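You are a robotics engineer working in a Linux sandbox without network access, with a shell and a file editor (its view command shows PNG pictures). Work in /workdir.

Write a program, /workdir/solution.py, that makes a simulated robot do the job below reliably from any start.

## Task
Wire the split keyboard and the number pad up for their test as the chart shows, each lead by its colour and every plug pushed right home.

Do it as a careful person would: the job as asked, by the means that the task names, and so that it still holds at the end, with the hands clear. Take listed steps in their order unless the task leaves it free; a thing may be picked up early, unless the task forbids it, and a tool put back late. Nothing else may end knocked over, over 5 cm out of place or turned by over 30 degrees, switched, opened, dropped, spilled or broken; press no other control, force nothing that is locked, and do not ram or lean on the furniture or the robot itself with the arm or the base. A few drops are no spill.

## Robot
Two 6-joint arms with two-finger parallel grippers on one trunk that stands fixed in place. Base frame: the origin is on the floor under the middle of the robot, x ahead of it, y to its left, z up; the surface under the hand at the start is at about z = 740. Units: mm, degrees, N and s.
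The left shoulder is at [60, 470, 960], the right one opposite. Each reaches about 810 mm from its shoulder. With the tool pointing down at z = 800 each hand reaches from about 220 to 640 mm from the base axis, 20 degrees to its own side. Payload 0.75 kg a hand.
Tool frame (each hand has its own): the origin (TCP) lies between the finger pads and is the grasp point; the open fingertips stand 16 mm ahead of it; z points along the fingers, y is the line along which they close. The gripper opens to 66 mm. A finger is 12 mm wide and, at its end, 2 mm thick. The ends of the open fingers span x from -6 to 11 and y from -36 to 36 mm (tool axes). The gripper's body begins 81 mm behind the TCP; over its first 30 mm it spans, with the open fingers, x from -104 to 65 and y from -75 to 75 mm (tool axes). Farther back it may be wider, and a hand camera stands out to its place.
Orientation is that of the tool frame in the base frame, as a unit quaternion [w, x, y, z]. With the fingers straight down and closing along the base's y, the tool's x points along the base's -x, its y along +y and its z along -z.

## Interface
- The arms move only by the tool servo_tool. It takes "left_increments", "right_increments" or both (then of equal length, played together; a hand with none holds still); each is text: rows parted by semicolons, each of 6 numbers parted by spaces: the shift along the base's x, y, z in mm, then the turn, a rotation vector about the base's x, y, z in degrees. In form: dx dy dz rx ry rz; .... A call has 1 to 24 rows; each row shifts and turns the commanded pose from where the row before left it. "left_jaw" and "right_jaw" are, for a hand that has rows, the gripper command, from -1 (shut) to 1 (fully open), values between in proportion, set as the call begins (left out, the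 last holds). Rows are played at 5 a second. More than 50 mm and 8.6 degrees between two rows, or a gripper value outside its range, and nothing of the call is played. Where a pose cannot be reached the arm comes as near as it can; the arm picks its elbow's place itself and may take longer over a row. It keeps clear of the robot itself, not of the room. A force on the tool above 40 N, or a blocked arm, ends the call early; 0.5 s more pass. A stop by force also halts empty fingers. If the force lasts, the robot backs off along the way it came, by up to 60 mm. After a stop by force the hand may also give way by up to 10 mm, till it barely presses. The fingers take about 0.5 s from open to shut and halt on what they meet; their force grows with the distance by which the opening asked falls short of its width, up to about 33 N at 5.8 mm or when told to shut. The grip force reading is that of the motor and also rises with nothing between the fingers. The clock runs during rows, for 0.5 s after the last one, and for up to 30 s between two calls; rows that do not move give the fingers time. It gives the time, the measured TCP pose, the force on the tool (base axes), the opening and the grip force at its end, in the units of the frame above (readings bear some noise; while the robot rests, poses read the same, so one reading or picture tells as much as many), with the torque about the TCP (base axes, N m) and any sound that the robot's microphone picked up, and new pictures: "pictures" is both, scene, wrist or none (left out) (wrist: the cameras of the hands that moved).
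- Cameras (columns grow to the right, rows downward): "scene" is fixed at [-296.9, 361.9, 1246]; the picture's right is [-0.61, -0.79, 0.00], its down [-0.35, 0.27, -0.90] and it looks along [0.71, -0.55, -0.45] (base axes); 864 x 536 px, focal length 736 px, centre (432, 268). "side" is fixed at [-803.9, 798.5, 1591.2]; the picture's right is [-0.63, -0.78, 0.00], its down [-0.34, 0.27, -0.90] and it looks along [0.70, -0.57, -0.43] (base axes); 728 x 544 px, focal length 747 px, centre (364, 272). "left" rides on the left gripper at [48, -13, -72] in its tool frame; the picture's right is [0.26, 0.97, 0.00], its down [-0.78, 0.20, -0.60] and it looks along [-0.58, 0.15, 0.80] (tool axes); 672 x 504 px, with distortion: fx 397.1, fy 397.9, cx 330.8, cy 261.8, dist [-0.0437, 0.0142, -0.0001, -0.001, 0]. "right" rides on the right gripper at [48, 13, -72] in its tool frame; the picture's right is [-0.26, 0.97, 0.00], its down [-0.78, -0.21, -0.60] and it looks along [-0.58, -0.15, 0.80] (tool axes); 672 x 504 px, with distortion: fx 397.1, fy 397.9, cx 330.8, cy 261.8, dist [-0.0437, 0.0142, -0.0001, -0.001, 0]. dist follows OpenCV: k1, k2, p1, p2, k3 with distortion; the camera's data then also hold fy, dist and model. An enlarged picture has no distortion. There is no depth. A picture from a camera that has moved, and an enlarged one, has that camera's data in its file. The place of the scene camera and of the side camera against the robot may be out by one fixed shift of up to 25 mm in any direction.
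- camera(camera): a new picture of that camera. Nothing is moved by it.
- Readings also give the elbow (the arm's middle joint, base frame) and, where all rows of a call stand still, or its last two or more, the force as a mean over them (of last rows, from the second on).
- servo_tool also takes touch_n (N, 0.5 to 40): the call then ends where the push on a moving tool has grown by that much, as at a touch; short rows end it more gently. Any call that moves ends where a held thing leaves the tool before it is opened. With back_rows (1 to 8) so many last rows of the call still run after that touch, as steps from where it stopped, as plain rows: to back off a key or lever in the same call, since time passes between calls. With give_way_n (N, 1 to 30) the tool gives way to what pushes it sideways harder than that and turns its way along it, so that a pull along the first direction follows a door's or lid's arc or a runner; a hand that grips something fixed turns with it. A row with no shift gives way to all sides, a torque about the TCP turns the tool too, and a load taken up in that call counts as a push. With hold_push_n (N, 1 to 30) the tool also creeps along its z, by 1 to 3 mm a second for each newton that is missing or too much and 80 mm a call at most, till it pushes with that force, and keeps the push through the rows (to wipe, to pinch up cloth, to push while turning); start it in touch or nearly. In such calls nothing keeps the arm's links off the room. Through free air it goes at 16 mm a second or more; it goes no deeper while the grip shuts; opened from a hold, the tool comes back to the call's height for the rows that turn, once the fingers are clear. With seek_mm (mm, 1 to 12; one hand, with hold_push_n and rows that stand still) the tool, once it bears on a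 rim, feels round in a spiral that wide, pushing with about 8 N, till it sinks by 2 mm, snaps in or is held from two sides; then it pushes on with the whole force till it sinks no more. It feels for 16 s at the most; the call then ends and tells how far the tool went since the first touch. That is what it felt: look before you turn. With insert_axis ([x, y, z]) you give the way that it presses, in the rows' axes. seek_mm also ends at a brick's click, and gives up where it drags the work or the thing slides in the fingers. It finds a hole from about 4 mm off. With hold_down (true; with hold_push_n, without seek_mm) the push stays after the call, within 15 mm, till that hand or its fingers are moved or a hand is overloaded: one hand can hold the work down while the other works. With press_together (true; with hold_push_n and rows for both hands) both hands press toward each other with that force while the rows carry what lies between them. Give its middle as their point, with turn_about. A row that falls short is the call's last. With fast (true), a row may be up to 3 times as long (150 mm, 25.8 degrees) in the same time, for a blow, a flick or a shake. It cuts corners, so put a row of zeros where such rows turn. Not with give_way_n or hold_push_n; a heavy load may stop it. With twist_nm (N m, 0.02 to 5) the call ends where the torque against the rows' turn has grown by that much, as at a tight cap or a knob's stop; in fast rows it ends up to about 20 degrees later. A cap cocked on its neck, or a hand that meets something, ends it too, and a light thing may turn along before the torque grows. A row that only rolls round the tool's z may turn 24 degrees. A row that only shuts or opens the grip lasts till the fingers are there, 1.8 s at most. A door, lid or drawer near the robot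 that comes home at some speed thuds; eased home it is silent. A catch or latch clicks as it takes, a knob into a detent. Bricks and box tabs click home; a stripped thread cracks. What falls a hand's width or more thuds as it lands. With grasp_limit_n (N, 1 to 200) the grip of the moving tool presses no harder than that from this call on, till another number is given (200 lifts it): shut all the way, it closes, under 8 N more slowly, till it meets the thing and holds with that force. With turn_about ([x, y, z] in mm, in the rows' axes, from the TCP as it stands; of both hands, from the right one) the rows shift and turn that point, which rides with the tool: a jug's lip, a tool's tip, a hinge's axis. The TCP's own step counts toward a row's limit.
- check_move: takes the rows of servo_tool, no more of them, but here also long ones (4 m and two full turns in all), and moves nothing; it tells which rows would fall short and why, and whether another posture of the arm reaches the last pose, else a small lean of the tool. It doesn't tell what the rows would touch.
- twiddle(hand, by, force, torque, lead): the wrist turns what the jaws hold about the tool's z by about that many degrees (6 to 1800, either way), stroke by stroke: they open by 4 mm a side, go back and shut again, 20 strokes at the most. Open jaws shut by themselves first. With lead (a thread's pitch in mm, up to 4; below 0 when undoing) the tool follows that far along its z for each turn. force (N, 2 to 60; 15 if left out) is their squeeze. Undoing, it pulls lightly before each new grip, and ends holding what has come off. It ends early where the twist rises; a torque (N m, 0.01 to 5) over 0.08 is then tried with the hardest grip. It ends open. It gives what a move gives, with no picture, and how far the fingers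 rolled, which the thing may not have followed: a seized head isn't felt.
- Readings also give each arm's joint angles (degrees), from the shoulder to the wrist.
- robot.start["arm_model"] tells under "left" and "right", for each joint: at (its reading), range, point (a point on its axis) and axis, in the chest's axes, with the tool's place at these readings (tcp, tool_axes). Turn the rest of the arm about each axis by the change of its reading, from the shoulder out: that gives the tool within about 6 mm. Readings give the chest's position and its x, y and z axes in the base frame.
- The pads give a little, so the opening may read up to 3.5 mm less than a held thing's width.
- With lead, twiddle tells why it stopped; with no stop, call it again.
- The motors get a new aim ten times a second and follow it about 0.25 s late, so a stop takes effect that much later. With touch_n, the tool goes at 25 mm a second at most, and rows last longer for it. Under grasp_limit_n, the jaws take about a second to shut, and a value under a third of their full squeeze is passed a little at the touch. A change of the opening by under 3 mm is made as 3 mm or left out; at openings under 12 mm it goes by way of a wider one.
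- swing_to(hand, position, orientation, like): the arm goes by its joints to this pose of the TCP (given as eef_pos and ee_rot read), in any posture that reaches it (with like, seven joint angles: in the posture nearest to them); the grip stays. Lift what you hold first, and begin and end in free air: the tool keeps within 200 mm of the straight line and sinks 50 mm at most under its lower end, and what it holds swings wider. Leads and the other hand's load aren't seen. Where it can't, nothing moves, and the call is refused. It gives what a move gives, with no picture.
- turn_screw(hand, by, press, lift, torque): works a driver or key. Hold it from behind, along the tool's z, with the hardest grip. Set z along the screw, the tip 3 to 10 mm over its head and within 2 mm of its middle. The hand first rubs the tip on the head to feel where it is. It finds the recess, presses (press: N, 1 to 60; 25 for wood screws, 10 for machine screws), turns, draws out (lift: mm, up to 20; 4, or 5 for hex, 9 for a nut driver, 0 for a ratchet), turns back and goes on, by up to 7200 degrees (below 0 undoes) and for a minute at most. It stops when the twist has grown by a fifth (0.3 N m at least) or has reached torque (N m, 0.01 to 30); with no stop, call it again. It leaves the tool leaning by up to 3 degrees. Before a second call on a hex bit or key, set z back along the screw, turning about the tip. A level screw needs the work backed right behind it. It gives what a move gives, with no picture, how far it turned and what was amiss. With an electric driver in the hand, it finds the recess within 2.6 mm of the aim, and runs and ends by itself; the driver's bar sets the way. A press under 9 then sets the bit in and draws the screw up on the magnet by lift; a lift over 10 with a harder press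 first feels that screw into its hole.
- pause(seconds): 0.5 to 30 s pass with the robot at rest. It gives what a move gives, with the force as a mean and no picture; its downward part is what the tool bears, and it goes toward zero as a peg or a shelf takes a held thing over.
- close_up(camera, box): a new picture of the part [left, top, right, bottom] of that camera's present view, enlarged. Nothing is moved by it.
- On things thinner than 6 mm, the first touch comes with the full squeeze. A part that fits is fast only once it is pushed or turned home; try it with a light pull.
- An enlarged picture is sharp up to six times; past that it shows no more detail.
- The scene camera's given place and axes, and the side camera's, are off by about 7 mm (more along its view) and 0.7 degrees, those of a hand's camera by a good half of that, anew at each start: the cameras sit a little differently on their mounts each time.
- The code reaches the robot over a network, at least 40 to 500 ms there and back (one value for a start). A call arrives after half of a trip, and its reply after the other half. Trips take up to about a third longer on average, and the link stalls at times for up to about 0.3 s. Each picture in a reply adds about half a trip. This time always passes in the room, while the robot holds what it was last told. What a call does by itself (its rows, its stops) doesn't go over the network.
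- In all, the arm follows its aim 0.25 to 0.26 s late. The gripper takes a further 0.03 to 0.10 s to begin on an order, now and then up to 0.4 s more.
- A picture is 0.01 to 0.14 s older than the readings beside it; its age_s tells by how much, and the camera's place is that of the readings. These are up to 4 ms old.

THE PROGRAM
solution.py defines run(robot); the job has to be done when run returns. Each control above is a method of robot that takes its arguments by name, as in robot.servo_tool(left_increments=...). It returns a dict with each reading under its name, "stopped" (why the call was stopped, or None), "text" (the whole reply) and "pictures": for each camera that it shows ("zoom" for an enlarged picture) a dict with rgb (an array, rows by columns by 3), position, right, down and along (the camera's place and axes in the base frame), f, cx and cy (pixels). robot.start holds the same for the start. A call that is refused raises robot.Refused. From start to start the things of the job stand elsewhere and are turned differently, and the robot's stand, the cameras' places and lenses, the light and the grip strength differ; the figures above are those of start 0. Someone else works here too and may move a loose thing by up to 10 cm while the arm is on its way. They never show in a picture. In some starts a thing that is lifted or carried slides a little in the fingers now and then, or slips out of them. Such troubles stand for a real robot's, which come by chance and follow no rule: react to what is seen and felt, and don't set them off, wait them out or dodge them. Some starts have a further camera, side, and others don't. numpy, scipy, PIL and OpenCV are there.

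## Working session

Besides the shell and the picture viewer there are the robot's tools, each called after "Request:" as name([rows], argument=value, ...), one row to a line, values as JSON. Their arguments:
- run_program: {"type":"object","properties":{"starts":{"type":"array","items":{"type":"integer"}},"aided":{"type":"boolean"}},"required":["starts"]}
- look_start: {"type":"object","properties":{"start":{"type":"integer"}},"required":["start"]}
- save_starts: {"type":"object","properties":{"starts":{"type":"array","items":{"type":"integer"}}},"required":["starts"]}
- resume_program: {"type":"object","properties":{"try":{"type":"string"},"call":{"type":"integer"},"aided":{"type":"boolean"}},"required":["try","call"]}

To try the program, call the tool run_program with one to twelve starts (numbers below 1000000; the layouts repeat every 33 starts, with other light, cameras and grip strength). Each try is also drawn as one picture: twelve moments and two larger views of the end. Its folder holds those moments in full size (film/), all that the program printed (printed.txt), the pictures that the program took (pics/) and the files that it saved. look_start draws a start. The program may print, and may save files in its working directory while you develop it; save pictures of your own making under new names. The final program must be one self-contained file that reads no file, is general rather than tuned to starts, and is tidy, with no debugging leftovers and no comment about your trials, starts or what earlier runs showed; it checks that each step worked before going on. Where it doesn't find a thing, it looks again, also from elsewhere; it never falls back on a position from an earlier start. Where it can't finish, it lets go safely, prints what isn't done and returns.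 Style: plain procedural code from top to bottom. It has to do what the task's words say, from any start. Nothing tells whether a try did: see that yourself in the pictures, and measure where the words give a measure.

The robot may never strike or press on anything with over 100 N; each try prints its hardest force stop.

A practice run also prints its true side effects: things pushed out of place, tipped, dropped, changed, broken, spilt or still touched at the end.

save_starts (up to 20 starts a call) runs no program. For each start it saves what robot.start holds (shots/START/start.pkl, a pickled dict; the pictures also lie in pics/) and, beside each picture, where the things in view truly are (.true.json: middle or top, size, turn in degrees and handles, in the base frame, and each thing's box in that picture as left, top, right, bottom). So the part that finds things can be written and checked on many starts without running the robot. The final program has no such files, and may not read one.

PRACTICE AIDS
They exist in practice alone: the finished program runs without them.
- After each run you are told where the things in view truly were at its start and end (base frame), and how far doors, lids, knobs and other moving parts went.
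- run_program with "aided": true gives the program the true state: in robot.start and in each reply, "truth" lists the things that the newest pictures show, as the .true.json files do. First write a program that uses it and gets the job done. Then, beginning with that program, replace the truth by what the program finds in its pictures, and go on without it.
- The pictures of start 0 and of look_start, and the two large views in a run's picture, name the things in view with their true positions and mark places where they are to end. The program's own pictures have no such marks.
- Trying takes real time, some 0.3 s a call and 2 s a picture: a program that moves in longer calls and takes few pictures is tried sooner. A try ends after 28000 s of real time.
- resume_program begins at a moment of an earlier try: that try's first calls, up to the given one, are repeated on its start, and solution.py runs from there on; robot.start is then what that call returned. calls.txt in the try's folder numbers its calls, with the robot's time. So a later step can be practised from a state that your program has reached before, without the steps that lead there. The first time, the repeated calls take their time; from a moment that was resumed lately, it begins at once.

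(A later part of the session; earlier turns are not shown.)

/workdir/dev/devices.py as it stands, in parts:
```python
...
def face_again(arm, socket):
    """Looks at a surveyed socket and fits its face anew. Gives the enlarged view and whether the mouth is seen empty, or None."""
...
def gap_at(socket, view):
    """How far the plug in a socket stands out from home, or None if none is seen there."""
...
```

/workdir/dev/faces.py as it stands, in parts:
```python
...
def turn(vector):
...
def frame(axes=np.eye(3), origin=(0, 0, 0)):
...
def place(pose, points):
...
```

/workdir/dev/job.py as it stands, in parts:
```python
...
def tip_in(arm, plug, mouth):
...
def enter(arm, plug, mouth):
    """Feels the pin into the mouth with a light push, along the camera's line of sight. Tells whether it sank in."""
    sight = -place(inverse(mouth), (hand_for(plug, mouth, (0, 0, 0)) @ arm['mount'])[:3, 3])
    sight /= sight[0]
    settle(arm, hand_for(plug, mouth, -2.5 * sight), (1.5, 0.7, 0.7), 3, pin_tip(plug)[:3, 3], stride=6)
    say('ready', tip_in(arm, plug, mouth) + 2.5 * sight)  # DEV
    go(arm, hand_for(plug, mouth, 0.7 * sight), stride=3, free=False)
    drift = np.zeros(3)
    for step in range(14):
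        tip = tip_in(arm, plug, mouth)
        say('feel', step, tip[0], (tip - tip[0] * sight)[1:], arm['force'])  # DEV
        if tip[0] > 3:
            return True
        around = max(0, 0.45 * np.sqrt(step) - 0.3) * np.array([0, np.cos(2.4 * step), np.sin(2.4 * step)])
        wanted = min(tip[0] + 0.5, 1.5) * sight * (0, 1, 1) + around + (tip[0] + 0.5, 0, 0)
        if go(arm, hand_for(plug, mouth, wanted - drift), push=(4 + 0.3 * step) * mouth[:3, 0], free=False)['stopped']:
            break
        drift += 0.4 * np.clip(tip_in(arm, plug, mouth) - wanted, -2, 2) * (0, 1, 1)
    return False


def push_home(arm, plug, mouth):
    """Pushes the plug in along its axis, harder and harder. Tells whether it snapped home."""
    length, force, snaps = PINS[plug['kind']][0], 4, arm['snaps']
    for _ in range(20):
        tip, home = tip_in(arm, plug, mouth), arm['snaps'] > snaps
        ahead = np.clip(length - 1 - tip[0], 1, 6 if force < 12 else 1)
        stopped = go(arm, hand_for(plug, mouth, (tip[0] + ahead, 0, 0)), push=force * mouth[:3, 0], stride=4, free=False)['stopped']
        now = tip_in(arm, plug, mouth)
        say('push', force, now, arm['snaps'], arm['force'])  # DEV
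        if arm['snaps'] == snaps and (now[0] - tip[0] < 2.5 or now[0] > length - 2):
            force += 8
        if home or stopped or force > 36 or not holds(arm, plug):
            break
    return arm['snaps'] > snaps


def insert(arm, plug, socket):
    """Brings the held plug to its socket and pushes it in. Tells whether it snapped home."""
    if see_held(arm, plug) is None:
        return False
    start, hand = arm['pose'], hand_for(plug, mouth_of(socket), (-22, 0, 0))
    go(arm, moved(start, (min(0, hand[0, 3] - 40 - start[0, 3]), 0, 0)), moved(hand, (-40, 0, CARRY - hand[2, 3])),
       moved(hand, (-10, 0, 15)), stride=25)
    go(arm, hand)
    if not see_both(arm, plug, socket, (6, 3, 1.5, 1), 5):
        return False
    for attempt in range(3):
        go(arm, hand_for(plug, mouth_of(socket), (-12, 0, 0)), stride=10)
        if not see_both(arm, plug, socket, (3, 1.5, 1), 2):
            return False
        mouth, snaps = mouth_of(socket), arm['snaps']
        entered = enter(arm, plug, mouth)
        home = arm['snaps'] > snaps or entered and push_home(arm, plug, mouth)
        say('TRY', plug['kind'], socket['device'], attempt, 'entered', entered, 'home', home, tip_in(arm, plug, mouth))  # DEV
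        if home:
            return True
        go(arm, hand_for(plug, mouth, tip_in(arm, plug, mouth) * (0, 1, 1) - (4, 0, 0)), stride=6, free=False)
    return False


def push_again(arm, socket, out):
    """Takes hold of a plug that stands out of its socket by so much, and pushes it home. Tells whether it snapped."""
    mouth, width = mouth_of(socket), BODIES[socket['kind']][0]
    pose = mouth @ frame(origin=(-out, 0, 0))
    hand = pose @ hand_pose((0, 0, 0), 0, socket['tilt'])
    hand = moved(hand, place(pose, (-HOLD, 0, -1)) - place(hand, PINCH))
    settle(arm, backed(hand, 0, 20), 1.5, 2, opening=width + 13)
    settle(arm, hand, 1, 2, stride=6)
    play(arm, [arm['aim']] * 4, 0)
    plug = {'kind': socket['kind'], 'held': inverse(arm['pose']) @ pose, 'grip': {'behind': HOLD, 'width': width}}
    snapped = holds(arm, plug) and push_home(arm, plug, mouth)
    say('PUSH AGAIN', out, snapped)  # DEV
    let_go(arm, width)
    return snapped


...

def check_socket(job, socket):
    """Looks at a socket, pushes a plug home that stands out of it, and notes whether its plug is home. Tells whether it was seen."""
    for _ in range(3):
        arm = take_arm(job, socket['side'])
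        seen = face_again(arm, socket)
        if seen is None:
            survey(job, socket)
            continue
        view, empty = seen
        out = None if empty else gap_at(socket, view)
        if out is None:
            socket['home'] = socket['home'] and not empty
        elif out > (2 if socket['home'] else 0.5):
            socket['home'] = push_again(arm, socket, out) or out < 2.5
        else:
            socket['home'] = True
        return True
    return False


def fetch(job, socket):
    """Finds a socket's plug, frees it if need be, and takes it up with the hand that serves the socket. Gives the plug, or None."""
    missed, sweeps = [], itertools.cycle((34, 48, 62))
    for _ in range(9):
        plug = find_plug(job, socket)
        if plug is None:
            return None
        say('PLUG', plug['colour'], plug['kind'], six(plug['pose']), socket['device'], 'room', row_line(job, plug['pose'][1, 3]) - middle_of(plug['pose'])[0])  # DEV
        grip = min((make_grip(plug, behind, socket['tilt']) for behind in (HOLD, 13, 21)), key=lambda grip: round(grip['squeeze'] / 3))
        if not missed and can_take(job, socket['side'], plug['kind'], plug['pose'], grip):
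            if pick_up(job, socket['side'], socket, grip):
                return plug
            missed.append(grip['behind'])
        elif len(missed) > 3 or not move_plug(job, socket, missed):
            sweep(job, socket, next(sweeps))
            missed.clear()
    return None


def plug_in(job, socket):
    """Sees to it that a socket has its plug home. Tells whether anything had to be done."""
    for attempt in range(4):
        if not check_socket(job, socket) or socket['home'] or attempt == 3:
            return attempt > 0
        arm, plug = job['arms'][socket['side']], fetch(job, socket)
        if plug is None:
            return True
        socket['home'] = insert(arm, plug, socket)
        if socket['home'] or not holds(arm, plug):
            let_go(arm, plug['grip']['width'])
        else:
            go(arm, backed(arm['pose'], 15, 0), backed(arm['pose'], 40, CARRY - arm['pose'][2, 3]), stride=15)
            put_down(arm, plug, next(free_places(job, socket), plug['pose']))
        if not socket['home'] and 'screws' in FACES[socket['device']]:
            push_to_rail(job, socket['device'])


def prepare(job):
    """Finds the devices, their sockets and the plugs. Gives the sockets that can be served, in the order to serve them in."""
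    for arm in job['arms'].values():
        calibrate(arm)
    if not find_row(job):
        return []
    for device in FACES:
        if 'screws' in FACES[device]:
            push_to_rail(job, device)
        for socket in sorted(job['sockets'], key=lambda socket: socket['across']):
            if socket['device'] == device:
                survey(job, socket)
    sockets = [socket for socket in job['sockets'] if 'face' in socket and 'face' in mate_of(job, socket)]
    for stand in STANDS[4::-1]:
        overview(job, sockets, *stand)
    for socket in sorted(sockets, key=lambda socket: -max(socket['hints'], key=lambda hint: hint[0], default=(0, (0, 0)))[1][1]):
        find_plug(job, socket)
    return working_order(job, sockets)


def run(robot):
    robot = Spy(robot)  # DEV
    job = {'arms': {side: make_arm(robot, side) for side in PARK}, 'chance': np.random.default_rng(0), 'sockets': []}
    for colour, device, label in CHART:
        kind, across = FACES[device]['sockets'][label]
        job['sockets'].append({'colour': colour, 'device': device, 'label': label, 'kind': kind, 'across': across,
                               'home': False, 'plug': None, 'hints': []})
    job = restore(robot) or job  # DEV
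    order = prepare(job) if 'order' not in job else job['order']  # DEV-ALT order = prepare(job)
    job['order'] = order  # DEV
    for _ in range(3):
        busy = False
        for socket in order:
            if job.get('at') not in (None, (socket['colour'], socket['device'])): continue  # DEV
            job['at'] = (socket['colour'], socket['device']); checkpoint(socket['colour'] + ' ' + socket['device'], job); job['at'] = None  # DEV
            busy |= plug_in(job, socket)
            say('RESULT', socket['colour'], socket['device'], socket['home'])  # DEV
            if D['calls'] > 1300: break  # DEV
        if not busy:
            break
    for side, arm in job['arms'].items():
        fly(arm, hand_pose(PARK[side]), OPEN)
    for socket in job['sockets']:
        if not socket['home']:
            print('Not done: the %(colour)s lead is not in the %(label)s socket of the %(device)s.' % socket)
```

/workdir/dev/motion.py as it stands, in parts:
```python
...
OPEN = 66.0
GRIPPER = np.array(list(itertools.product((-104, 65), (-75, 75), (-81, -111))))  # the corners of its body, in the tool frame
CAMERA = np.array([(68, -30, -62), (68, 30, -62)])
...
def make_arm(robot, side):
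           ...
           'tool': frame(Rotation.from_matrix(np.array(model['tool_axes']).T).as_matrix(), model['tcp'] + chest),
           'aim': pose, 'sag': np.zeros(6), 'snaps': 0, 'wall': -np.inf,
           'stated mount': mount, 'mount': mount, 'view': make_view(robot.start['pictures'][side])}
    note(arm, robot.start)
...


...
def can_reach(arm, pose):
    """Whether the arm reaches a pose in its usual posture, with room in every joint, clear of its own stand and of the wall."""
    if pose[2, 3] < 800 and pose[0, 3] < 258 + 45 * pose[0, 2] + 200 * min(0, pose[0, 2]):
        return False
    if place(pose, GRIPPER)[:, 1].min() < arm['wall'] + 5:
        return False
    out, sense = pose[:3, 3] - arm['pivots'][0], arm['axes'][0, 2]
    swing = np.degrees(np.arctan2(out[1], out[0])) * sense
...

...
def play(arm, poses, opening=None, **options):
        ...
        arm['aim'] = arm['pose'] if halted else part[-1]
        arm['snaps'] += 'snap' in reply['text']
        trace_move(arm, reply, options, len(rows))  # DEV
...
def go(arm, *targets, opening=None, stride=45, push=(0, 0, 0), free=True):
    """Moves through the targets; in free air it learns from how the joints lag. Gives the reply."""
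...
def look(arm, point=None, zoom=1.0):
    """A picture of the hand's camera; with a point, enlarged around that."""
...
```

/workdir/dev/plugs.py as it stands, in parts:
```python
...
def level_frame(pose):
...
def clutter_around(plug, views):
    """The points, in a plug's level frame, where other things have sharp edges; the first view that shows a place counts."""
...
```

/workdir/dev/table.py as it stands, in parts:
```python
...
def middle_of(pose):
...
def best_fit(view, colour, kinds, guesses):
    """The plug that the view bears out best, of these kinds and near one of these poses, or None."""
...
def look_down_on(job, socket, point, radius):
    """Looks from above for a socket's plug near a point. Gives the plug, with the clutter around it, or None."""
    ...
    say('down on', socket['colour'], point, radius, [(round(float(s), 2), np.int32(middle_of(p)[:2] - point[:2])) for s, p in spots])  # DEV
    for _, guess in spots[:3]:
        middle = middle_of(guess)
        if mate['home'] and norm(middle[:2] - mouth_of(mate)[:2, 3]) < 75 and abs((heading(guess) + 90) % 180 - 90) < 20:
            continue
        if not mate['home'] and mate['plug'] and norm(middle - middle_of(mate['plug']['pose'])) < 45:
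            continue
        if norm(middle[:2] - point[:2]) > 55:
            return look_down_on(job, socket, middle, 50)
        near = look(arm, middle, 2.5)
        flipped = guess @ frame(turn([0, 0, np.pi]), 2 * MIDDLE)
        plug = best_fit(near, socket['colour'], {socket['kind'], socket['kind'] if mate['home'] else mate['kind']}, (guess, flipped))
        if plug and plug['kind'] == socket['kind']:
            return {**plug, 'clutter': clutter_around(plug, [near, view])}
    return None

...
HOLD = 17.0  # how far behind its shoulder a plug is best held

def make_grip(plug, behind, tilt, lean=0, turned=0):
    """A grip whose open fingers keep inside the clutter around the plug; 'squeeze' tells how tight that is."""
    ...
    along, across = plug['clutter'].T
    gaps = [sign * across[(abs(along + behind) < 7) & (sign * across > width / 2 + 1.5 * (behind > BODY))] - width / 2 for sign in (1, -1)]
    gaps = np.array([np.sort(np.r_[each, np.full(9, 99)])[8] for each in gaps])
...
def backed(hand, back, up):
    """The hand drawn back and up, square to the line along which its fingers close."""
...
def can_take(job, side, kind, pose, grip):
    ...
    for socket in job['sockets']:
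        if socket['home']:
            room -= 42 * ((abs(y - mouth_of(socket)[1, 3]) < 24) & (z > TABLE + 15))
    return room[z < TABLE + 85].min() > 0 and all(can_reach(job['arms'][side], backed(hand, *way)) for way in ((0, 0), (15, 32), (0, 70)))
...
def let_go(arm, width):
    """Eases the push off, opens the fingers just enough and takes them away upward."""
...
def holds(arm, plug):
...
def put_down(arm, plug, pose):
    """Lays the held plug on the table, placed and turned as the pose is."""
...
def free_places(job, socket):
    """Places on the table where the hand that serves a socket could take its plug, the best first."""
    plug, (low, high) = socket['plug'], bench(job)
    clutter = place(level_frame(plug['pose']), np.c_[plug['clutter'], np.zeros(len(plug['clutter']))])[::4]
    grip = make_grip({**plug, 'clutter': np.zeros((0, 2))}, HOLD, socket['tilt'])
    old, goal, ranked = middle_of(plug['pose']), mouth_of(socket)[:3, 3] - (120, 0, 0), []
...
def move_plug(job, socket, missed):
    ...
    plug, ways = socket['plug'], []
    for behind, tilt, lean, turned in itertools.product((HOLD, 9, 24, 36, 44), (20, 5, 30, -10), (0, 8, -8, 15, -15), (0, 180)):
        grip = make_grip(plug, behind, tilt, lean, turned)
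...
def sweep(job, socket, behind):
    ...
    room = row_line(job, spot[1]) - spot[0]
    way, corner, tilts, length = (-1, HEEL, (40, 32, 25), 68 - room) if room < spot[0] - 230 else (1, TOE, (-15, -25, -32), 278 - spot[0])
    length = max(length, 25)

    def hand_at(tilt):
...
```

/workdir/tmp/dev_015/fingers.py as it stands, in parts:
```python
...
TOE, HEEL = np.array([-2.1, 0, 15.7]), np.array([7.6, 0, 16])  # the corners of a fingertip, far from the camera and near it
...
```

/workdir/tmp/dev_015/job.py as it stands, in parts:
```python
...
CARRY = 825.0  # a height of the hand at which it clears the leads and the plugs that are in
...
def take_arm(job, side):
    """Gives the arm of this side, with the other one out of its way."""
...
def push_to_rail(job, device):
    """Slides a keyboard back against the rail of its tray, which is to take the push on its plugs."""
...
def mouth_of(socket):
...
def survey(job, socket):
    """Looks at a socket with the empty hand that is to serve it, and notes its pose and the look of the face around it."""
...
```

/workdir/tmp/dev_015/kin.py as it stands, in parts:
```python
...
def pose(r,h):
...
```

```bash
cd /workdir/dev; python - <<'E'
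def rep(f,*pairs):
    s=open(f).read()
    for a,b in pairs:
        assert s.count(a)==1,(f,a,s.count(a))
        s=s.replace(a,b)
    open(f,'w').write(s)
rep('table.py',
("(HOLD, 9, 24, 36, 44)","(HOLD, 9, 24, 39, 47)"),
("1.5 * (behind > BODY)","3 * (behind > BODY)"),
("""        if mate['home'] and norm(middle[:2]""","""        if mate['filled'] and norm(middle[:2]"""),
("if not mate['home'] and mate['plug']","if not mate['filled'] and mate['plug']"),
("""            return look_down_on(job, socket, middle, 50)
        near = look(arm, middle, 2.5)
        flipped = guess @ frame(turn([0, 0, np.pi]), 2 * MIDDLE)
        plug = best_fit(near, socket['colour'], {socket['kind'], socket['kind'] if mate['home'] else mate['kind']}, (guess, flipped))
        if plug and plug['kind'] == socket['kind']:
            return {**plug, 'clutter': clutter_around(plug, [near, view])}
""","""            socket['hints'].append((1 + score, middle, 50))
            continue
        near, kinds = look(arm, middle, 2.5), {socket['kind'], socket['kind'] if mate['filled'] else mate['kind']}
        plug = best_fit(near, socket['colour'], kinds, (guess, guess @ frame(turn([0, 0, np.pi]), 2 * MIDDLE)))
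        if plug and plug['kind'] == socket['kind']:
            return {**plug, 'clutter': clutter_around(plug, [near, view])}
"""),
("for _, guess in spots[:3]:","for score, guess in spots[:3]:"),
("if socket['home']:\n            room","if socket['filled']:\n            room"),
("""    way, corner, tilts, length = (-1, HEEL, (40, 32, 25), 68 - room) if room < spot[0] - 230 else (1, TOE, (-15, -25, -32), 278 - spot[0])
    length = max(length, 25)
""","""    way, corner, tilts, length = (-1, HEEL, (40, 32, 25), 70 - room) if room < spot[0] - 230 else (1, TOE, (-15, -25, -32), 280 - spot[0])
    others = clutter_points(plug) - middle_of(plug['pose'])
    free = np.sort(np.r_[way * others[(abs(others[:, 1]) < 22) & (way * others[:, 0] > 12), 0], np.full(9, 200)])[8] - 20
    length = max(np.clip(free, length - 24, length), 25)
"""),
("""    clutter = place(level_frame(plug['pose']), np.c_[plug['clutter'], np.zeros(len(plug['clutter']))])[::4]
""","""    clutter = clutter_points(plug)[::4]
"""),
("def make_grip(","""def clutter_points(plug):
    return place(level_frame(plug['pose']), np.c_[plug['clutter'], np.zeros(len(plug['clutter']))])


def make_grip("""),
)
rep('motion.py',
("product((-104, 65), (-75, 75)","product((-104, 57), (-75, 75)"),
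("""    if pose[2, 3] < 800 and pose[0, 3] < 258 + 45 * pose[0, 2] + 200 * min(0, pose[0, 2]):
        return False
    if place(pose, GRIPPER)[:, 1].min() < arm['wall'] + 5:
        return False
""","""    x, y, _ = place(pose, GRIPPER).min(0)
    if x < (180 if pose[2, 3] < 800 else 150) or y < arm['wall'] + 5:
        return False
"""))
s=open('job.py').read()
a=s.index("def check_socket("); b=s.index("def fetch(")
s=s[:a]+'''def check_socket(job, socket):
    """Looks at a socket, notes whether a plug is in it and home, and pushes on one that stands out. Tells whether it was seen."""
    seen = face_again(take_arm(job, socket['side']), socket)
    if seen is None and survey(job, socket):
        seen = face_again(job['arms'][socket['side']], socket)
    if seen is None:
        return False
    view, empty = seen
    out = None if empty else gap_at(socket, view)
    if out is None:
        socket['filled'] = socket['home'] = socket['home'] and not empty
    else:
        socket['filled'] = True
        socket['home'] = out < (2 if socket['home'] else 0.5) or push_again(job['arms'][socket['side']], socket, out)
    return True


'''+s[b:]
a=s.index("def plug_in("); b=s.index("def prepare(")
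s=s[:a]+'''def plug_in(job, socket):
    """Sees to it that a socket has its plug home. Tells whether anything had to be done."""
    for attempt in range(4):
        if not check_socket(job, socket) or socket['home'] or attempt == 3:
            return attempt > 0
        if socket['filled']:
            continue
        arm, plug = job['arms'][socket['side']], fetch(job, socket)
        if plug is None:
            return True
        socket['filled'] = socket['home'] = insert(arm, plug, socket)
        if socket['home'] or not holds(arm, plug):
            let_go(arm, plug['grip']['width'])
        else:
            go(arm, backed(arm['pose'], 15, 0), backed(arm['pose'], 40, CARRY - arm['pose'][2, 3]), stride=15)
            put_down(arm, plug, next(free_places(job, socket), plug['pose']))
            if 'screws' in FACES[socket['device']]:
                push_to_rail(job, socket['device'])


'''+s[b:]
open('job.py','w').write(s)
rep('job.py',
("'home': False, 'plug'","'filled': False, 'home': False, 'plug'"),
('''def push_home(arm, plug, mouth):
    """Pushes the plug in along its axis, harder and harder. Tells whether it snapped home."""
    length, force, snaps = PINS[plug['kind']][0], 4, arm['snaps']
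''','''def push_home(arm, plug, mouth):
    """Pushes the plug in along its axis, harder and harder, and once more when it has snapped."""
    length, force = PINS[plug['kind']][0], 4
'''),
("tip, home = tip_in(arm, plug, mouth), arm['snaps'] > snaps","tip, home = tip_in(arm, plug, mouth), arm['snapped']"),
("arm['snaps'], arm['force'])","arm['snapped'], arm['force'])"),
("if arm['snaps'] == snaps and (now","if not arm['snapped'] and (now"),
("            break\n    return arm['snaps'] > snaps\n","            break\n"),
("""        mouth, snaps = mouth_of(socket), arm['snaps']
        entered = enter(arm, plug, mouth)
        home = arm['snaps'] > snaps or entered and push_home(arm, plug, mouth)
        say('TRY', plug['kind'], socket['device'], attempt, 'entered', entered, 'home', home, tip_in(arm, plug, mouth))  # DEV
        if home:
""","""        mouth, arm['snapped'] = mouth_of(socket), False
        enter(arm, plug, mouth)
        push_home(arm, plug, mouth)
        say('TRY', plug['kind'], socket['device'], attempt, 'home', arm['snapped'], tip_in(arm, plug, mouth))  # DEV
        if arm['snapped']:
"""),
("""    snapped = holds(arm, plug) and push_home(arm, plug, mouth)
    say('PUSH AGAIN', out, snapped)  # DEV
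    let_go(arm, width)
    return snapped
""","""    arm['snapped'] = False
    if holds(arm, plug):
        push_home(arm, plug, mouth)
    say('PUSH AGAIN', out, arm['snapped'])  # DEV
    let_go(arm, width)
    return arm['snapped']
"""),
(" along the camera's line of sight. Tells whether it sank in."," along the camera's line of sight."),
("        if tip[0] > 3:\n            return True\n","        if tip[0] > 3 or arm['snapped']:\n            break\n"),
("(0, 1, 1)\n    return False\n\n\ndef push_home","(0, 1, 1)\n\n\ndef push_home"),
)
rep('motion.py',("'snaps': 0","'snapped': False"),("arm['snaps'] += 'snap'","arm['snapped'] |= 'snap'"))
E
python -c "import job"; cat > /workdir/dev/log.sh <<'E'
#!/bin/bash
# log.sh RUN_START [pattern]: the main lines of a try
f=/workdir/runs/${1/_/_start}/out.txt
grep -v '^    #' $f | grep -E "${2:-^(ORDER|PLUG|PICK|MOVE|SWEEP|TRY|PUSH|gap|gripped|BACK|RESULT|CHECKP)}" | sed -E 's/np\.(float64|int32)//g; s/array//g; s/, dtype=int32//g; s/  +/ /g; s/(\.[0-9])[0-9]+ /\1 /g' | tr -d "'" | cut -c1-${3:-150}
E
chmod +x log.sh
```

```text
(no output)
```

Request:
run_program(starts=[19,0,4,30])

```text
start 19: the program ran to its end; ended at 1345 s after 1059 calls; force stops 6, the hardest at 40 N; side effects: none; picture: runs/018_start19/film.png
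truly, at the start (base frame, mm): red test lead middle [439.0, 130.0, 743.0]; red small jack plug middle [441.0, 284.0, 745.0], turned -1.0 degrees; red small jack plug middle [438.0, -24.0, 745.0], turned 180.0 degrees; blue test lead middle [292.0, 52.0, 742.0]; blue narrow usb plug middle [280.0, 292.0, 744.0], turned 3.0 degrees; blue wide usb plug middle [303.0, -189.0, 745.0], turned -177.0 degrees; yellow test lead middle [375.0, 132.0, 743.0]; yellow narrow usb plug middle [387.0, 297.0, 744.0], turned -4.0 degrees; yellow wide usb plug middle [362.0, -34.0, 745.0], turned 176.0 degrees; white test lead middle [438.0, -275.0, 743.0]; white large jack plug middle [441.0, -108.0, 747.0], turned -1.0 degrees; white large jack plug middle [438.0, -442.0, 747.0], turned 180.0 degrees; black test lead middle [303.0, -387.0, 743.0]; black power plug middle [349.0, -217.0, 746.0], turned -15.0 degrees; black power plug middle [257.0, -558.0, 746.0], turned 165.0 degrees; left keyboard half middle [522.0, 75.0, 786.0], turned 90.0 degrees
truly, at the end (base frame, mm): red test lead middle [378.0, 128.0, 770.0]; red small jack plug middle [459.0, 179.0, 780.0], turned -90.0 degrees; red small jack plug middle [459.0, 110.0, 780.0], turned -90.0 degrees; blue test lead middle [343.0, -86.0, 757.0]; blue narrow usb plug middle [455.0, 40.0, 779.0], turned -90.0 degrees; blue wide usb plug middle [455.0, -206.0, 780.0], turned -90.0 degrees; yellow test lead middle [328.0, -127.0, 755.0]; yellow narrow usb plug middle [351.0, -33.0, 745.0], turned -67.0 degrees; yellow wide usb plug middle [455.0, -158.0, 780.0], turned -90.0 degrees; white test lead middle [377.0, -329.0, 766.0]; white large jack plug middle [466.0, -254.0, 780.0], turned -90.0 degrees; white large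 jack plug middle [466.0, -397.0, 780.0], turned -90.0 degrees; black test lead middle [374.0, -403.0, 766.0]; black power plug middle [456.0, -302.0, 780.0], turned -91.0 degrees; black power plug middle [456.0, -497.0, 780.0], turned -90.0 degrees; right keyboard half middle [523.0, 214.0, 786.0], turned 90.0 degrees
Not done: the red lead is not in the LINK socket of the right half.
Not done: the yellow lead is not in the USB socket of the number pad.

start 0: the program ran to its end; ended at 1864 s after 1420 calls; force stops 0; side effects: none; picture: runs/018_start0/film.png
truly, at the start (base frame, mm): red test lead middle [428.0, 57.0, 743.0]; red small jack plug middle [404.0, 209.0, 745.0], turned 9.0 degrees; red small jack plug middle [453.0, -95.0, 745.0], turned -171.0 degrees; blue test lead middle [278.0, -84.0, 742.0]; blue narrow usb plug middle [271.0, 155.0, 744.0], turned 7.0 degrees; yellow test lead middle [315.0, 58.0, 743.0]; yellow narrow usb plug middle [278.0, 219.0, 744.0], turned 15.0 degrees; yellow wide usb plug middle [351.0, -105.0, 745.0], turned -167.0 degrees; white test lead middle [411.0, -300.0, 743.0]; white large jack plug middle [416.0, -133.0, 747.0], turned -2.0 degrees; white large jack plug middle [407.0, -467.0, 747.0], turned 178.0 degrees; black test lead middle [295.0, -406.0, 743.0]; black power plug middle [298.0, -230.0, 746.0], turned -1.0 degrees; black power plug middle [294.0, -583.0, 746.0], turned 179.0 degrees; left keyboard half middle [522.0, 25.0, 786.0], turned 90.0 degrees; number pad middle [517.0, -106.0, 786.0], turned 88.0 degrees
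truly, at the end (base frame, mm): red test lead middle [373.0, 82.0, 761.0]; red small jack plug middle [441.0, 133.0, 778.0], turned -90.0 degrees; red small jack plug middle [459.0, 61.0, 780.0], turned -90.0 degrees; blue test lead middle [354.0, -107.0, 752.0]; blue narrow usb plug middle [335.0, 126.0, 744.0], turned -8.0 degrees; blue wide usb plug middle [455.0, -257.0, 779.0], turned -87.0 degrees; yellow test lead middle [373.0, -131.0, 756.0]; yellow narrow usb plug middle [408.0, -72.0, 748.0], turned -5.0 degrees; yellow wide usb plug middle [455.0, -208.0, 780.0], turned -90.0 degrees; white test lead middle [403.0, -340.0, 765.0]; white large jack plug middle [466.0, -304.0, 780.0], turned -91.0 degrees; white large jack plug middle [466.0, -447.0, 780.0], turned -90.0 degrees; black test lead middle [374.0, -452.0, 766.0]; black power plug middle [456.0, -352.0, 781.0], turned -91.0 degrees; black power plug middle [456.0, -547.0, 780.0], turned -90.0 degrees; right keyboard half middle [505.0, 168.0, 785.0], turned 91.0 degrees
Not done: the yellow lead is not in the USB socket of the number pad.
Not done: the blue lead is not in the USB socket of the left half.

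start 4: the program ran to its end; ended at 1545 s after 1069 calls; force stops 7, the hardest at 43 N; side effects: none; picture: runs/018_start4/film.png
truly, at the start (base frame, mm): red test lead middle [461.0, 57.0, 743.0]; red small jack plug middle [488.0, 209.0, 745.0], turned -10.0 degrees; red small jack plug middle [436.0, -95.0, 745.0], turned 170.0 degrees; blue test lead middle [410.0, -132.0, 742.0]; blue narrow usb plug middle [354.0, 102.0, 744.0], turned 15.0 degrees; blue wide usb plug middle [453.0, -369.0, 745.0], turned -172.0 degrees; yellow test lead middle [345.0, 57.0, 743.0]; yellow narrow usb plug middle [308.0, 218.0, 744.0], turned 13.0 degrees; yellow wide usb plug middle [381.0, -105.0, 745.0], turned -167.0 degrees; white test lead middle [472.0, -407.0, 743.0]; white large jack plug middle [477.0, -240.0, 747.0], turned 2.0 degrees; white large jack plug middle [466.0, -574.0, 747.0], turned 178.0 degrees; black test lead middle [485.0, -306.0, 744.0]; black power plug middle [489.0, -130.0, 746.0], turned -4.0 degrees; black power plug middle [507.0, -479.0, 746.0], turned -167.0 degrees; left keyboard half middle [569.0, 19.0, 786.0], turned 93.0 degrees
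truly, at the end (base frame, mm): red test lead middle [396.0, 71.0, 757.0]; red small jack plug middle [431.0, 139.0, 750.0], turned -87.0 degrees; red small jack plug middle [509.0, 55.0, 780.0], turned -90.0 degrees; blue test lead middle [448.0, -209.0, 774.0]; blue narrow usb plug middle [504.0, -20.0, 780.0], turned -72.0 degrees; blue wide usb plug middle [505.0, -256.0, 780.0], turned -90.0 degrees; yellow test lead middle [416.0, -154.0, 767.0]; yellow narrow usb plug middle [505.0, -114.0, 780.0], turned -94.0 degrees; yellow wide usb plug middle [504.0, -206.0, 780.0], turned -97.0 degrees; white test lead middle [445.0, -357.0, 783.0]; white large jack plug middle [516.0, -304.0, 780.0], turned -90.0 degrees; white large jack plug middle [515.0, -447.0, 780.0], turned -90.0 degrees; black test lead middle [451.0, -419.0, 773.0]; black power plug middle [506.0, -546.0, 780.0], turned -93.0 degrees; black power plug middle [506.0, -352.0, 780.0], turned 90.0 degrees; right keyboard half middle [487.0, 184.0, 775.0], turned 99.0 degrees
Not done: the red lead is not in the LINK socket of the right half.

start 30: the program ran to its end; ended at 2098 s after 1214 calls; force stops 12, the hardest at 47 N; side effects: none; picture: runs/018_start30/film.png
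truly, at the start (base frame, mm): red test lead middle [361.0, 13.0, 743.0]; red small jack plug middle [405.0, 160.0, 745.0], turned -17.0 degrees; red small jack plug middle [318.0, -135.0, 745.0], turned 164.0 degrees; blue test lead middle [216.0, 21.0, 742.0]; blue narrow usb plug middle [230.0, 261.0, 744.0], turned -3.0 degrees; blue wide usb plug middle [203.0, -220.0, 745.0], turned 177.0 degrees; yellow test lead middle [275.0, 119.0, 743.0]; yellow narrow usb plug middle [267.0, 284.0, 744.0], turned 3.0 degrees; yellow wide usb plug middle [283.0, -47.0, 745.0], turned -177.0 degrees; white test lead middle [364.0, -386.0, 743.0]; white large jack plug middle [326.0, -223.0, 747.0], turned 13.0 degrees; white large jack plug middle [403.0, -548.0, 747.0], turned -167.0 degrees; black test lead middle [249.0, -294.0, 743.0]; black power plug middle [240.0, -117.0, 746.0], turned 3.0 degrees; black power plug middle [259.0, -470.0, 746.0], turned -177.0 degrees; left keyboard half middle [453.0, 74.0, 786.0], turned 84.0 degrees
truly, at the end (base frame, mm): red test lead middle [301.0, 146.0, 756.0]; red small jack plug middle [340.0, 221.0, 750.0], turned -101.0 degrees; red small jack plug middle [409.0, 107.0, 780.0], turned -90.0 degrees; blue test lead middle [304.0, -63.0, 758.0]; blue narrow usb plug middle [405.0, 37.0, 780.0], turned -91.0 degrees; blue wide usb plug middle [405.0, -206.0, 780.0], turned -90.0 degrees; yellow test lead middle [317.0, -121.0, 762.0]; yellow narrow usb plug middle [404.0, -78.0, 780.0], turned -89.0 degrees; yellow wide usb plug middle [405.0, -158.0, 779.0], turned -90.0 degrees; white test lead middle [328.0, -330.0, 765.0]; white large jack plug middle [416.0, -254.0, 780.0], turned -90.0 degrees; white large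 jack plug middle [416.0, -397.0, 780.0], turned -90.0 degrees; black test lead middle [323.0, -402.0, 767.0]; black power plug middle [406.0, -302.0, 780.0], turned -90.0 degrees; black power plug middle [405.0, -497.0, 780.0], turned -90.0 degrees; right keyboard half middle [404.0, 245.0, 779.0], turned 81.0 degrees
Not done: the red lead is not in the LINK socket of the right half.
```

```bash
cd /workdir; dev/log.sh 018_19 '^(ORDER|PLUG|PICK|MOVE|SWEEP|TRY|PUSH|gap|gripped|BACK|CHECKP)' 125 | head -150
```

```text
ORDER [white, black, red, yellow, blue] [[2.6 0.1 0. 0. 0. ]
CHECKPOINT 108 white microphone
PLUG white large jack [ 438.8 -451.7 749.5 -0.4 -7. -90.4 ] microphone room 30.44
MOVE to [ 424.9 -439.6 748.3 0. 0. -45. ]
PICK right {behind: 17.0, tilt: 5.0, lean: 15.0, turned: 0.0, width: 14.8, opening: 27.8, aside: 0.0, squeeze: 0.0}
gripped 13.6 True [-12.1 -2.6 15.1 -8.4 5.9 0.67]
PLUG white large jack [ 418.4 -448.3 751.1 -3.3 -3.6 -51.84] microphone room 59.78
PICK right {behind: 17.0, tilt: 20.0, lean: 0.0, turned: 0.0, width: 14.8, opening: 27.8, aside: 0.0, squeeze: 0.0}
gripped 13.4 True [-12.8 0.5 16.7 2.9 20.4 -0.18]
TRY large jack microphone 0 home True [31.1 -0.2 -0.36]
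gap [-0.1 0.1 0.5 -0.0 -0.2 -0.25] 0.68
CHECKPOINT 167 white tester
PLUG white large jack [ 420.0 -164.2 747.4 -2.4 -2.4 52.51] tester room 60.01
PICK right {behind: 17.0, tilt: 20.0, lean: 0.0, turned: 0.0, width: 14.8, opening: 27.8, aside: 0.0, squeeze: 0.0}
gripped 13.6 True [-16.9 -1.2 17.0 -2.2 21.8 0.29]
TRY large jack tester 0 home False [20.5 0.0 -1.06]
TRY large jack tester 1 home True [30.8 -0.1 0.18]
gap [-0.3 0.1 1.0 -0.0 0.8 -0.33] 0.70
CHECKPOINT 225 black supply
PLUG black power [ 253.2 -578.3 744.1 12.0 -9.6 -103.54] supply room 211.94
MOVE to [ 295. -543.7 744.8 0. 0. -90. ]
PICK right {behind: 17.0, tilt: 30.0, lean: -8.0, turned: 0.0, width: 11.9, opening: 24.9, aside: 0.0, squeeze: 0.0}
gripped 10.7 True [-10.1 -1.4 25.1 16.9 25.4 -4.91]
PLUG black power [ 291.4 -547.4 770.5 -4.4 -8.3 -69.59] supply room 181.80
PICK right {behind: 17.0, tilt: 20.0, lean: 0.0, turned: 0.0, width: 11.9, opening: 24.9, aside: 0.0, squeeze: 0.0}
gripped 10.5 True [-13.6 -1.6 19.1 3.5 13.6 -0.59]
TRY power supply 0 home True [10.6 -0.3 -0.13]
gap [ 1.8 -0.0 -0.6 0.1 -1.6 -0.02] 0.69
CHECKPOINT 281 black tester
PLUG black power [ 360.0 -208.5 742.9 -12.1 -7.5 73.47] tester room 115.16
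PICK right {behind: 17.0, tilt: 20.0, lean: 0.0, turned: 0.0, width: 11.9, opening: 24.9, aside: 0.0, squeeze: 0.0}
gripped 10.5 True [-11.2 2.5 19.2 -12.3 18.5 2.5 ]
TRY power tester 0 home True [10.5 0.0 0.15]
gap [ 1.7 0.0 -0.5 -0.0 -0.9 -0.44] 0.75
CHECKPOINT 322 red right half
PLUG red small jack [437.4 285.9 745.0 -5.4 1.2 88.82] right half room 25.57
MOVE to [340.2 224.2 746.0 0. 0. 88.98]
PICK left {behind: 17.0, tilt: 5.0, lean: -15.0, turned: 0.0, width: 10.9, opening: 23.9, aside: 0.0, squeeze: 0.0}
gripped 9.4 True [-13.9 2.1 19.5 12.4 6.8 0.08]
PLUG red small jack [333.3 218.5 745.9 -3.3 3.0 93.77] right half room 128.41
PICK left {behind: 17.0, tilt: 20.0, lean: 0.0, turned: 0.0, width: 10.9, opening: 23.9, aside: 0.0, squeeze: 0.0}
gripped 9.5 True [-12.1 0.2 19.7 0.9 21.4 -0.07]
TRY small jack right half 0 home True [25.1 2.2 5.18]
gap [-1.9 -0.3 2.7 0.2 -3.1 -0.53] 0.72
CHECKPOINT 390 red left half
PLUG red small jack [455.4 -41.3 743.1 -0.2 -1.0 -33.88] left half room 28.23
PICK left {behind: 17.0, tilt: 20.0, lean: 0.0, turned: 0.0, width: 10.9, opening: 23.9, aside: 0.0, squeeze: 0.0}
gripped 9.5 True [-11.6 -1.4 19.6 -0.2 20.5 -0.16]
TRY small jack left half 0 home True [17.3 0.1 1.4 ]
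gap [ 0.2 -0.1 0.5 -0.0 -0.8 0.3 ] 0.82
CHECKPOINT 429 yellow tester
PLUG yellow wide usb [365.8 -53.6 742.3 -0.6 -4.0 -94.46] tester room 105.21
MOVE to [ 355. -103.7 741.6 0. 0. -90. ]
PICK right {behind: 17.0, tilt: 5.0, lean: 0.0, turned: 0.0, width: 16.0, opening: 29.0, aside: 0.0, squeeze: 0.0}
gripped 15.1 True [-13.9 -1.5 16.2 0.2 4.9 -0.32]
PLUG yellow wide usb [ 358.9 -101.8 742.8 -1.1 -3.0 -86.33] tester room 113.89
PICK right {behind: 17.0, tilt: 20.0, lean: 0.0, turned: 0.0, width: 16.0, opening: 29.0, aside: 0.0, squeeze: 0.0}
gripped 14.8 True [-15.2 -1.1 24.5 0.0 18.4 0.03]
TRY wide usb tester 0 home True [9.9 0.3 1.12]
gap [ 1.8 -0.5 -1.1 -1.2 0.6 -0.48] 0.76
CHECKPOINT 489 yellow number pad
PLUG yellow narrow usb [346.8 117.2 744.5 0.4 4.5 82.6 ] number pad room 121.42
PICK right {behind: 17.0, tilt: 20.0, lean: 0.0, turned: 0.0, width: 15.0, opening: 28.0, aside: 0.0, squeeze: 0.5}
PLUG yellow narrow usb [347.1 117.5 745.1 1.3 4.5 82.82] number pad room 121.08
MOVE to [386.7 44.1 745.7 0. 0. 82.79]
PICK right {behind: 47.0, tilt: 20.0, lean: 0.0, turned: 0.0, width: 5.5, opening: 18.5, aside: 0.0, squeeze: 0.0}
PLUG yellow narrow usb [347.1 117.2 744.8 2.2 4.4 82.86] number pad room 121.10
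MOVE to [386.7 44.1 745.2 0. 0. 82.84]
PICK right {behind: 17.0, tilt: 30.0, lean: 0.0, turned: 0.0, width: 15.0, opening: 28.0, aside: 0.0, squeeze: 0.0}
gripped 13.8 True [-5.3 1.7 24.4 -0.8 30.9 0.69]
PLUG yellow narrow usb [383.1 36.8 745.7 0.6 2.6 70.61] number pad room 90.86
PICK right {behind: 17.0, tilt: 20.0, lean: 0.0, turned: 0.0, width: 15.0, opening: 28.0, aside: 0.0, squeeze: 0.0}
gripped 13.9 True [-13.4 0.5 20.2 -1.2 20.5 0.64]
PLUG yellow narrow usb [411.4 0.2 740.7 -5.6 -0.8 55.7 ] number pad room 66.63
PICK right {behind: 17.0, tilt: 20.0, lean: 0.0, turned: 0.0, width: 15.0, opening: 28.0, aside: 0.0, squeeze: 0.0}
gripped 13.9 True [-11.4 2.2 20.0 -1.4 19.7 1.4 ]
PLUG yellow narrow usb [428.1 -25.6 741.2 -3.5 -1.1 43.52] number pad room 52.80
PICK right {behind: 17.0, tilt: 20.0, lean: 0.0, turned: 0.0, width: 15.0, opening: 28.0, aside: 0.0, squeeze: 0.0}
gripped 13.9 True [-11.1 -0.9 20.4 -1.8 19.7 0.25]
CHECKPOINT 636 blue tester
PLUG blue wide usb [ 308.3 -209.8 744.0 2.0 -5.9 -82.73] tester room 164.57
PICK right {behind: 13.0, tilt: 20.0, lean: 0.0, turned: 0.0, width: 16.0, opening: 28.0, aside: -0.5, squeeze: 1.5}
gripped 15.0 True [-7.4 0.3 16.4 0.3 19.7 -0.08]
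TRY wide usb tester 0 home True [ 9.5 -0.0 -0.37]
gap [ 1.1 -0.4 -0.6 -1.2 -1.3 -0.61] 0.68
CHECKPOINT 674 blue left half
PLUG blue narrow usb [274.6 209.5 744.8 0.4 3.3 93.15] left half room 187.44
PICK left {behind: 17.0, tilt: 20.0, lean: 0.0, turned: 0.0, width: 15.0, opening: 28.0, aside: 0.0, squeeze: 0.0}
gripped 13.9 True [-10.3 -2.0 22.1 3. 20.8 -0.36]
TRY narrow usb left half 0 home True [5.7 0.2 1.08]
gap [-0.7 0.0 0.6 0.8 -3.2 -0.29] 0.82
CHECKPOINT 725 white microphone
gap [-0.3 0.1 0.7 0.1 -0.1 -0.08] 0.71
CHECKPOINT 729 white tester
gap [-0.2 0.1 0.8 0.1 0.7 -0.3 ] 0.74
CHECKPOINT 732 black supply
gap [ 1.7 -0.0 -0.6 0.4 -1.8 0.07] 0.69
CHECKPOINT 735 black tester
gap [ 1.7 0.0 -0.5 -0.2 -0.6 -0.46] 0.74
CHECKPOINT 738 red right half
gap [-1.7 -0.3 2.6 -0.4 -2.7 1.15] 0.73
CHECKPOINT 742 red left half
gap [ 0.0 -0.1 0.7 -0.0 -0.9 0.18] 0.83
CHECKPOINT 745 yellow tester
gap [ 1.2 -0.3 -0.8 -0.9 -0.2 0.31] 0.79
CHECKPOINT 749 yellow number pad
PLUG yellow narrow usb [431.1 -67.1 742.0 -3.3 -2.7 17.61] number pad room 53.40
PICK right {behind: 17.0, tilt: 20.0, lean: 0.0, turned: 0.0, width: 15.0, opening: 28.0, aside: 0.0, squeeze: 0.0}
gripped 13.9 True [-12.6 -0.4 19.5 -1.6 18.8 0.41]
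PLUG yellow narrow usb [388.8 -53.6 742.5 -4.6 -3.1 17.63] number pad room 95.73
PICK right {behind: 17.0, tilt: 20.0, lean: 0.0, turned: 0.0, width: 15.0, opening: 28.0, aside: 0.0, squeeze: 0.0}
gripped 13.9 True [-12.9 -0.4 19.7 -1.2 18.1 0.47]
PLUG yellow narrow usb [411.3 -50.6 742.5 -4.1 -4.4 17.43] number pad room 73.31
PICK right {behind: 17.0, tilt: 20.0, lean: 0.0, turned: 0.0, width: 15.0, opening: 28.0, aside: 0.0, squeeze: 0.0}
gripped 13.8 True [-11.6 -1.0 19.8 -1.4 18.8 0.29]
CHECKPOINT 855 blue tester
gap [ 1.1 -0.4 -0.6 -1.1 -1.2 -0.55] 0.74
CHECKPOINT 858 blue left half
gap [-0.5 0.1 0.6 0.9 -3.0 0.41] 0.83
CHECKPOINT 862 white microphone
gap [-0.3 0.1 0.7 0.2 -0.2 -0.07] 0.71
CHECKPOINT 866 white tester
gap [-0.2 0.1 0.8 0.2 0.7 -0.35] 0.73
CHECKPOINT 869 black supply
gap [ 1.8 -0.0 -0.5 0.3 -2.1 0.16] 0.71
CHECKPOINT 872 black tester
gap [ 1.7 0.0 -0.5 -0.1 -0.4 -0.53] 0.74
CHECKPOINT 875 red right half
gap [-2.3 -0.5 3.2 -0.4 -3.8 0.5 ] 0.66
PUSH AGAIN 2.3 False
gap [-2.0 -0.4 2.7 0.0 -3.4 0.25] 0.73
PUSH AGAIN 2.0 False
gap [-1.8 -0.4 2.7 0.1 -3.2 0.08] 0.72
PUSH AGAIN 1.8 False
gap [-2.0 -0.5 2.9 0.1 -3.6 0.4 ] 0.69
PUSH AGAIN 2.0 False
CHECKPOINT 935 red left half
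gap [ 0.1 -0.0 0.6 0.0 -1.2 0.17] 0.83
CHECKPOINT 938 yellow tester
gap [ 1.1 -0.2 -0.7 -0.8 -0.3 0.12] 0.79
CHECKPOINT 942 yellow number pad
PLUG yellow narrow usb [372.6 -32.7 742.4 -4.7 -3.1 22.41] number pad room 111.13
PICK right {behind: 17.0, tilt: 20.0, lean: 0.0, turned: 0.0, width: 15.0, opening: 28.0, aside: 0.0, squeeze: 0.0}
gripped 13.9 True [-12.0 0.4 19.4 -1.3 18.6 0.41]
PLUG yellow narrow usb [387.9 -72.6 742.5 -4.6 -3.2 20.77] number pad room 96.41
PICK right {behind: 17.0, tilt: 20.0, lean: 0.0, turned: 0.0, width: 15.0, opening: 28.0, aside: 0.0, squeeze: 0.0}
gripped 13.9 True [-12.4 -2.9 19.5 -2.0 18.6 0.75]
PLUG yellow narrow usb [400.2 -49.1 742.5 -4.1 -3.1 20.64] number pad room 84.21
PICK right {behind: 17.0, tilt: 20.0, lean: 0.0, turned: 0.0, width: 15.0, opening: 28.0, aside: 0.0, squeeze: 0.0}
gripped 13.9 True [-10.6 0.7 19.4 -1.3 19.0 0.22]
```

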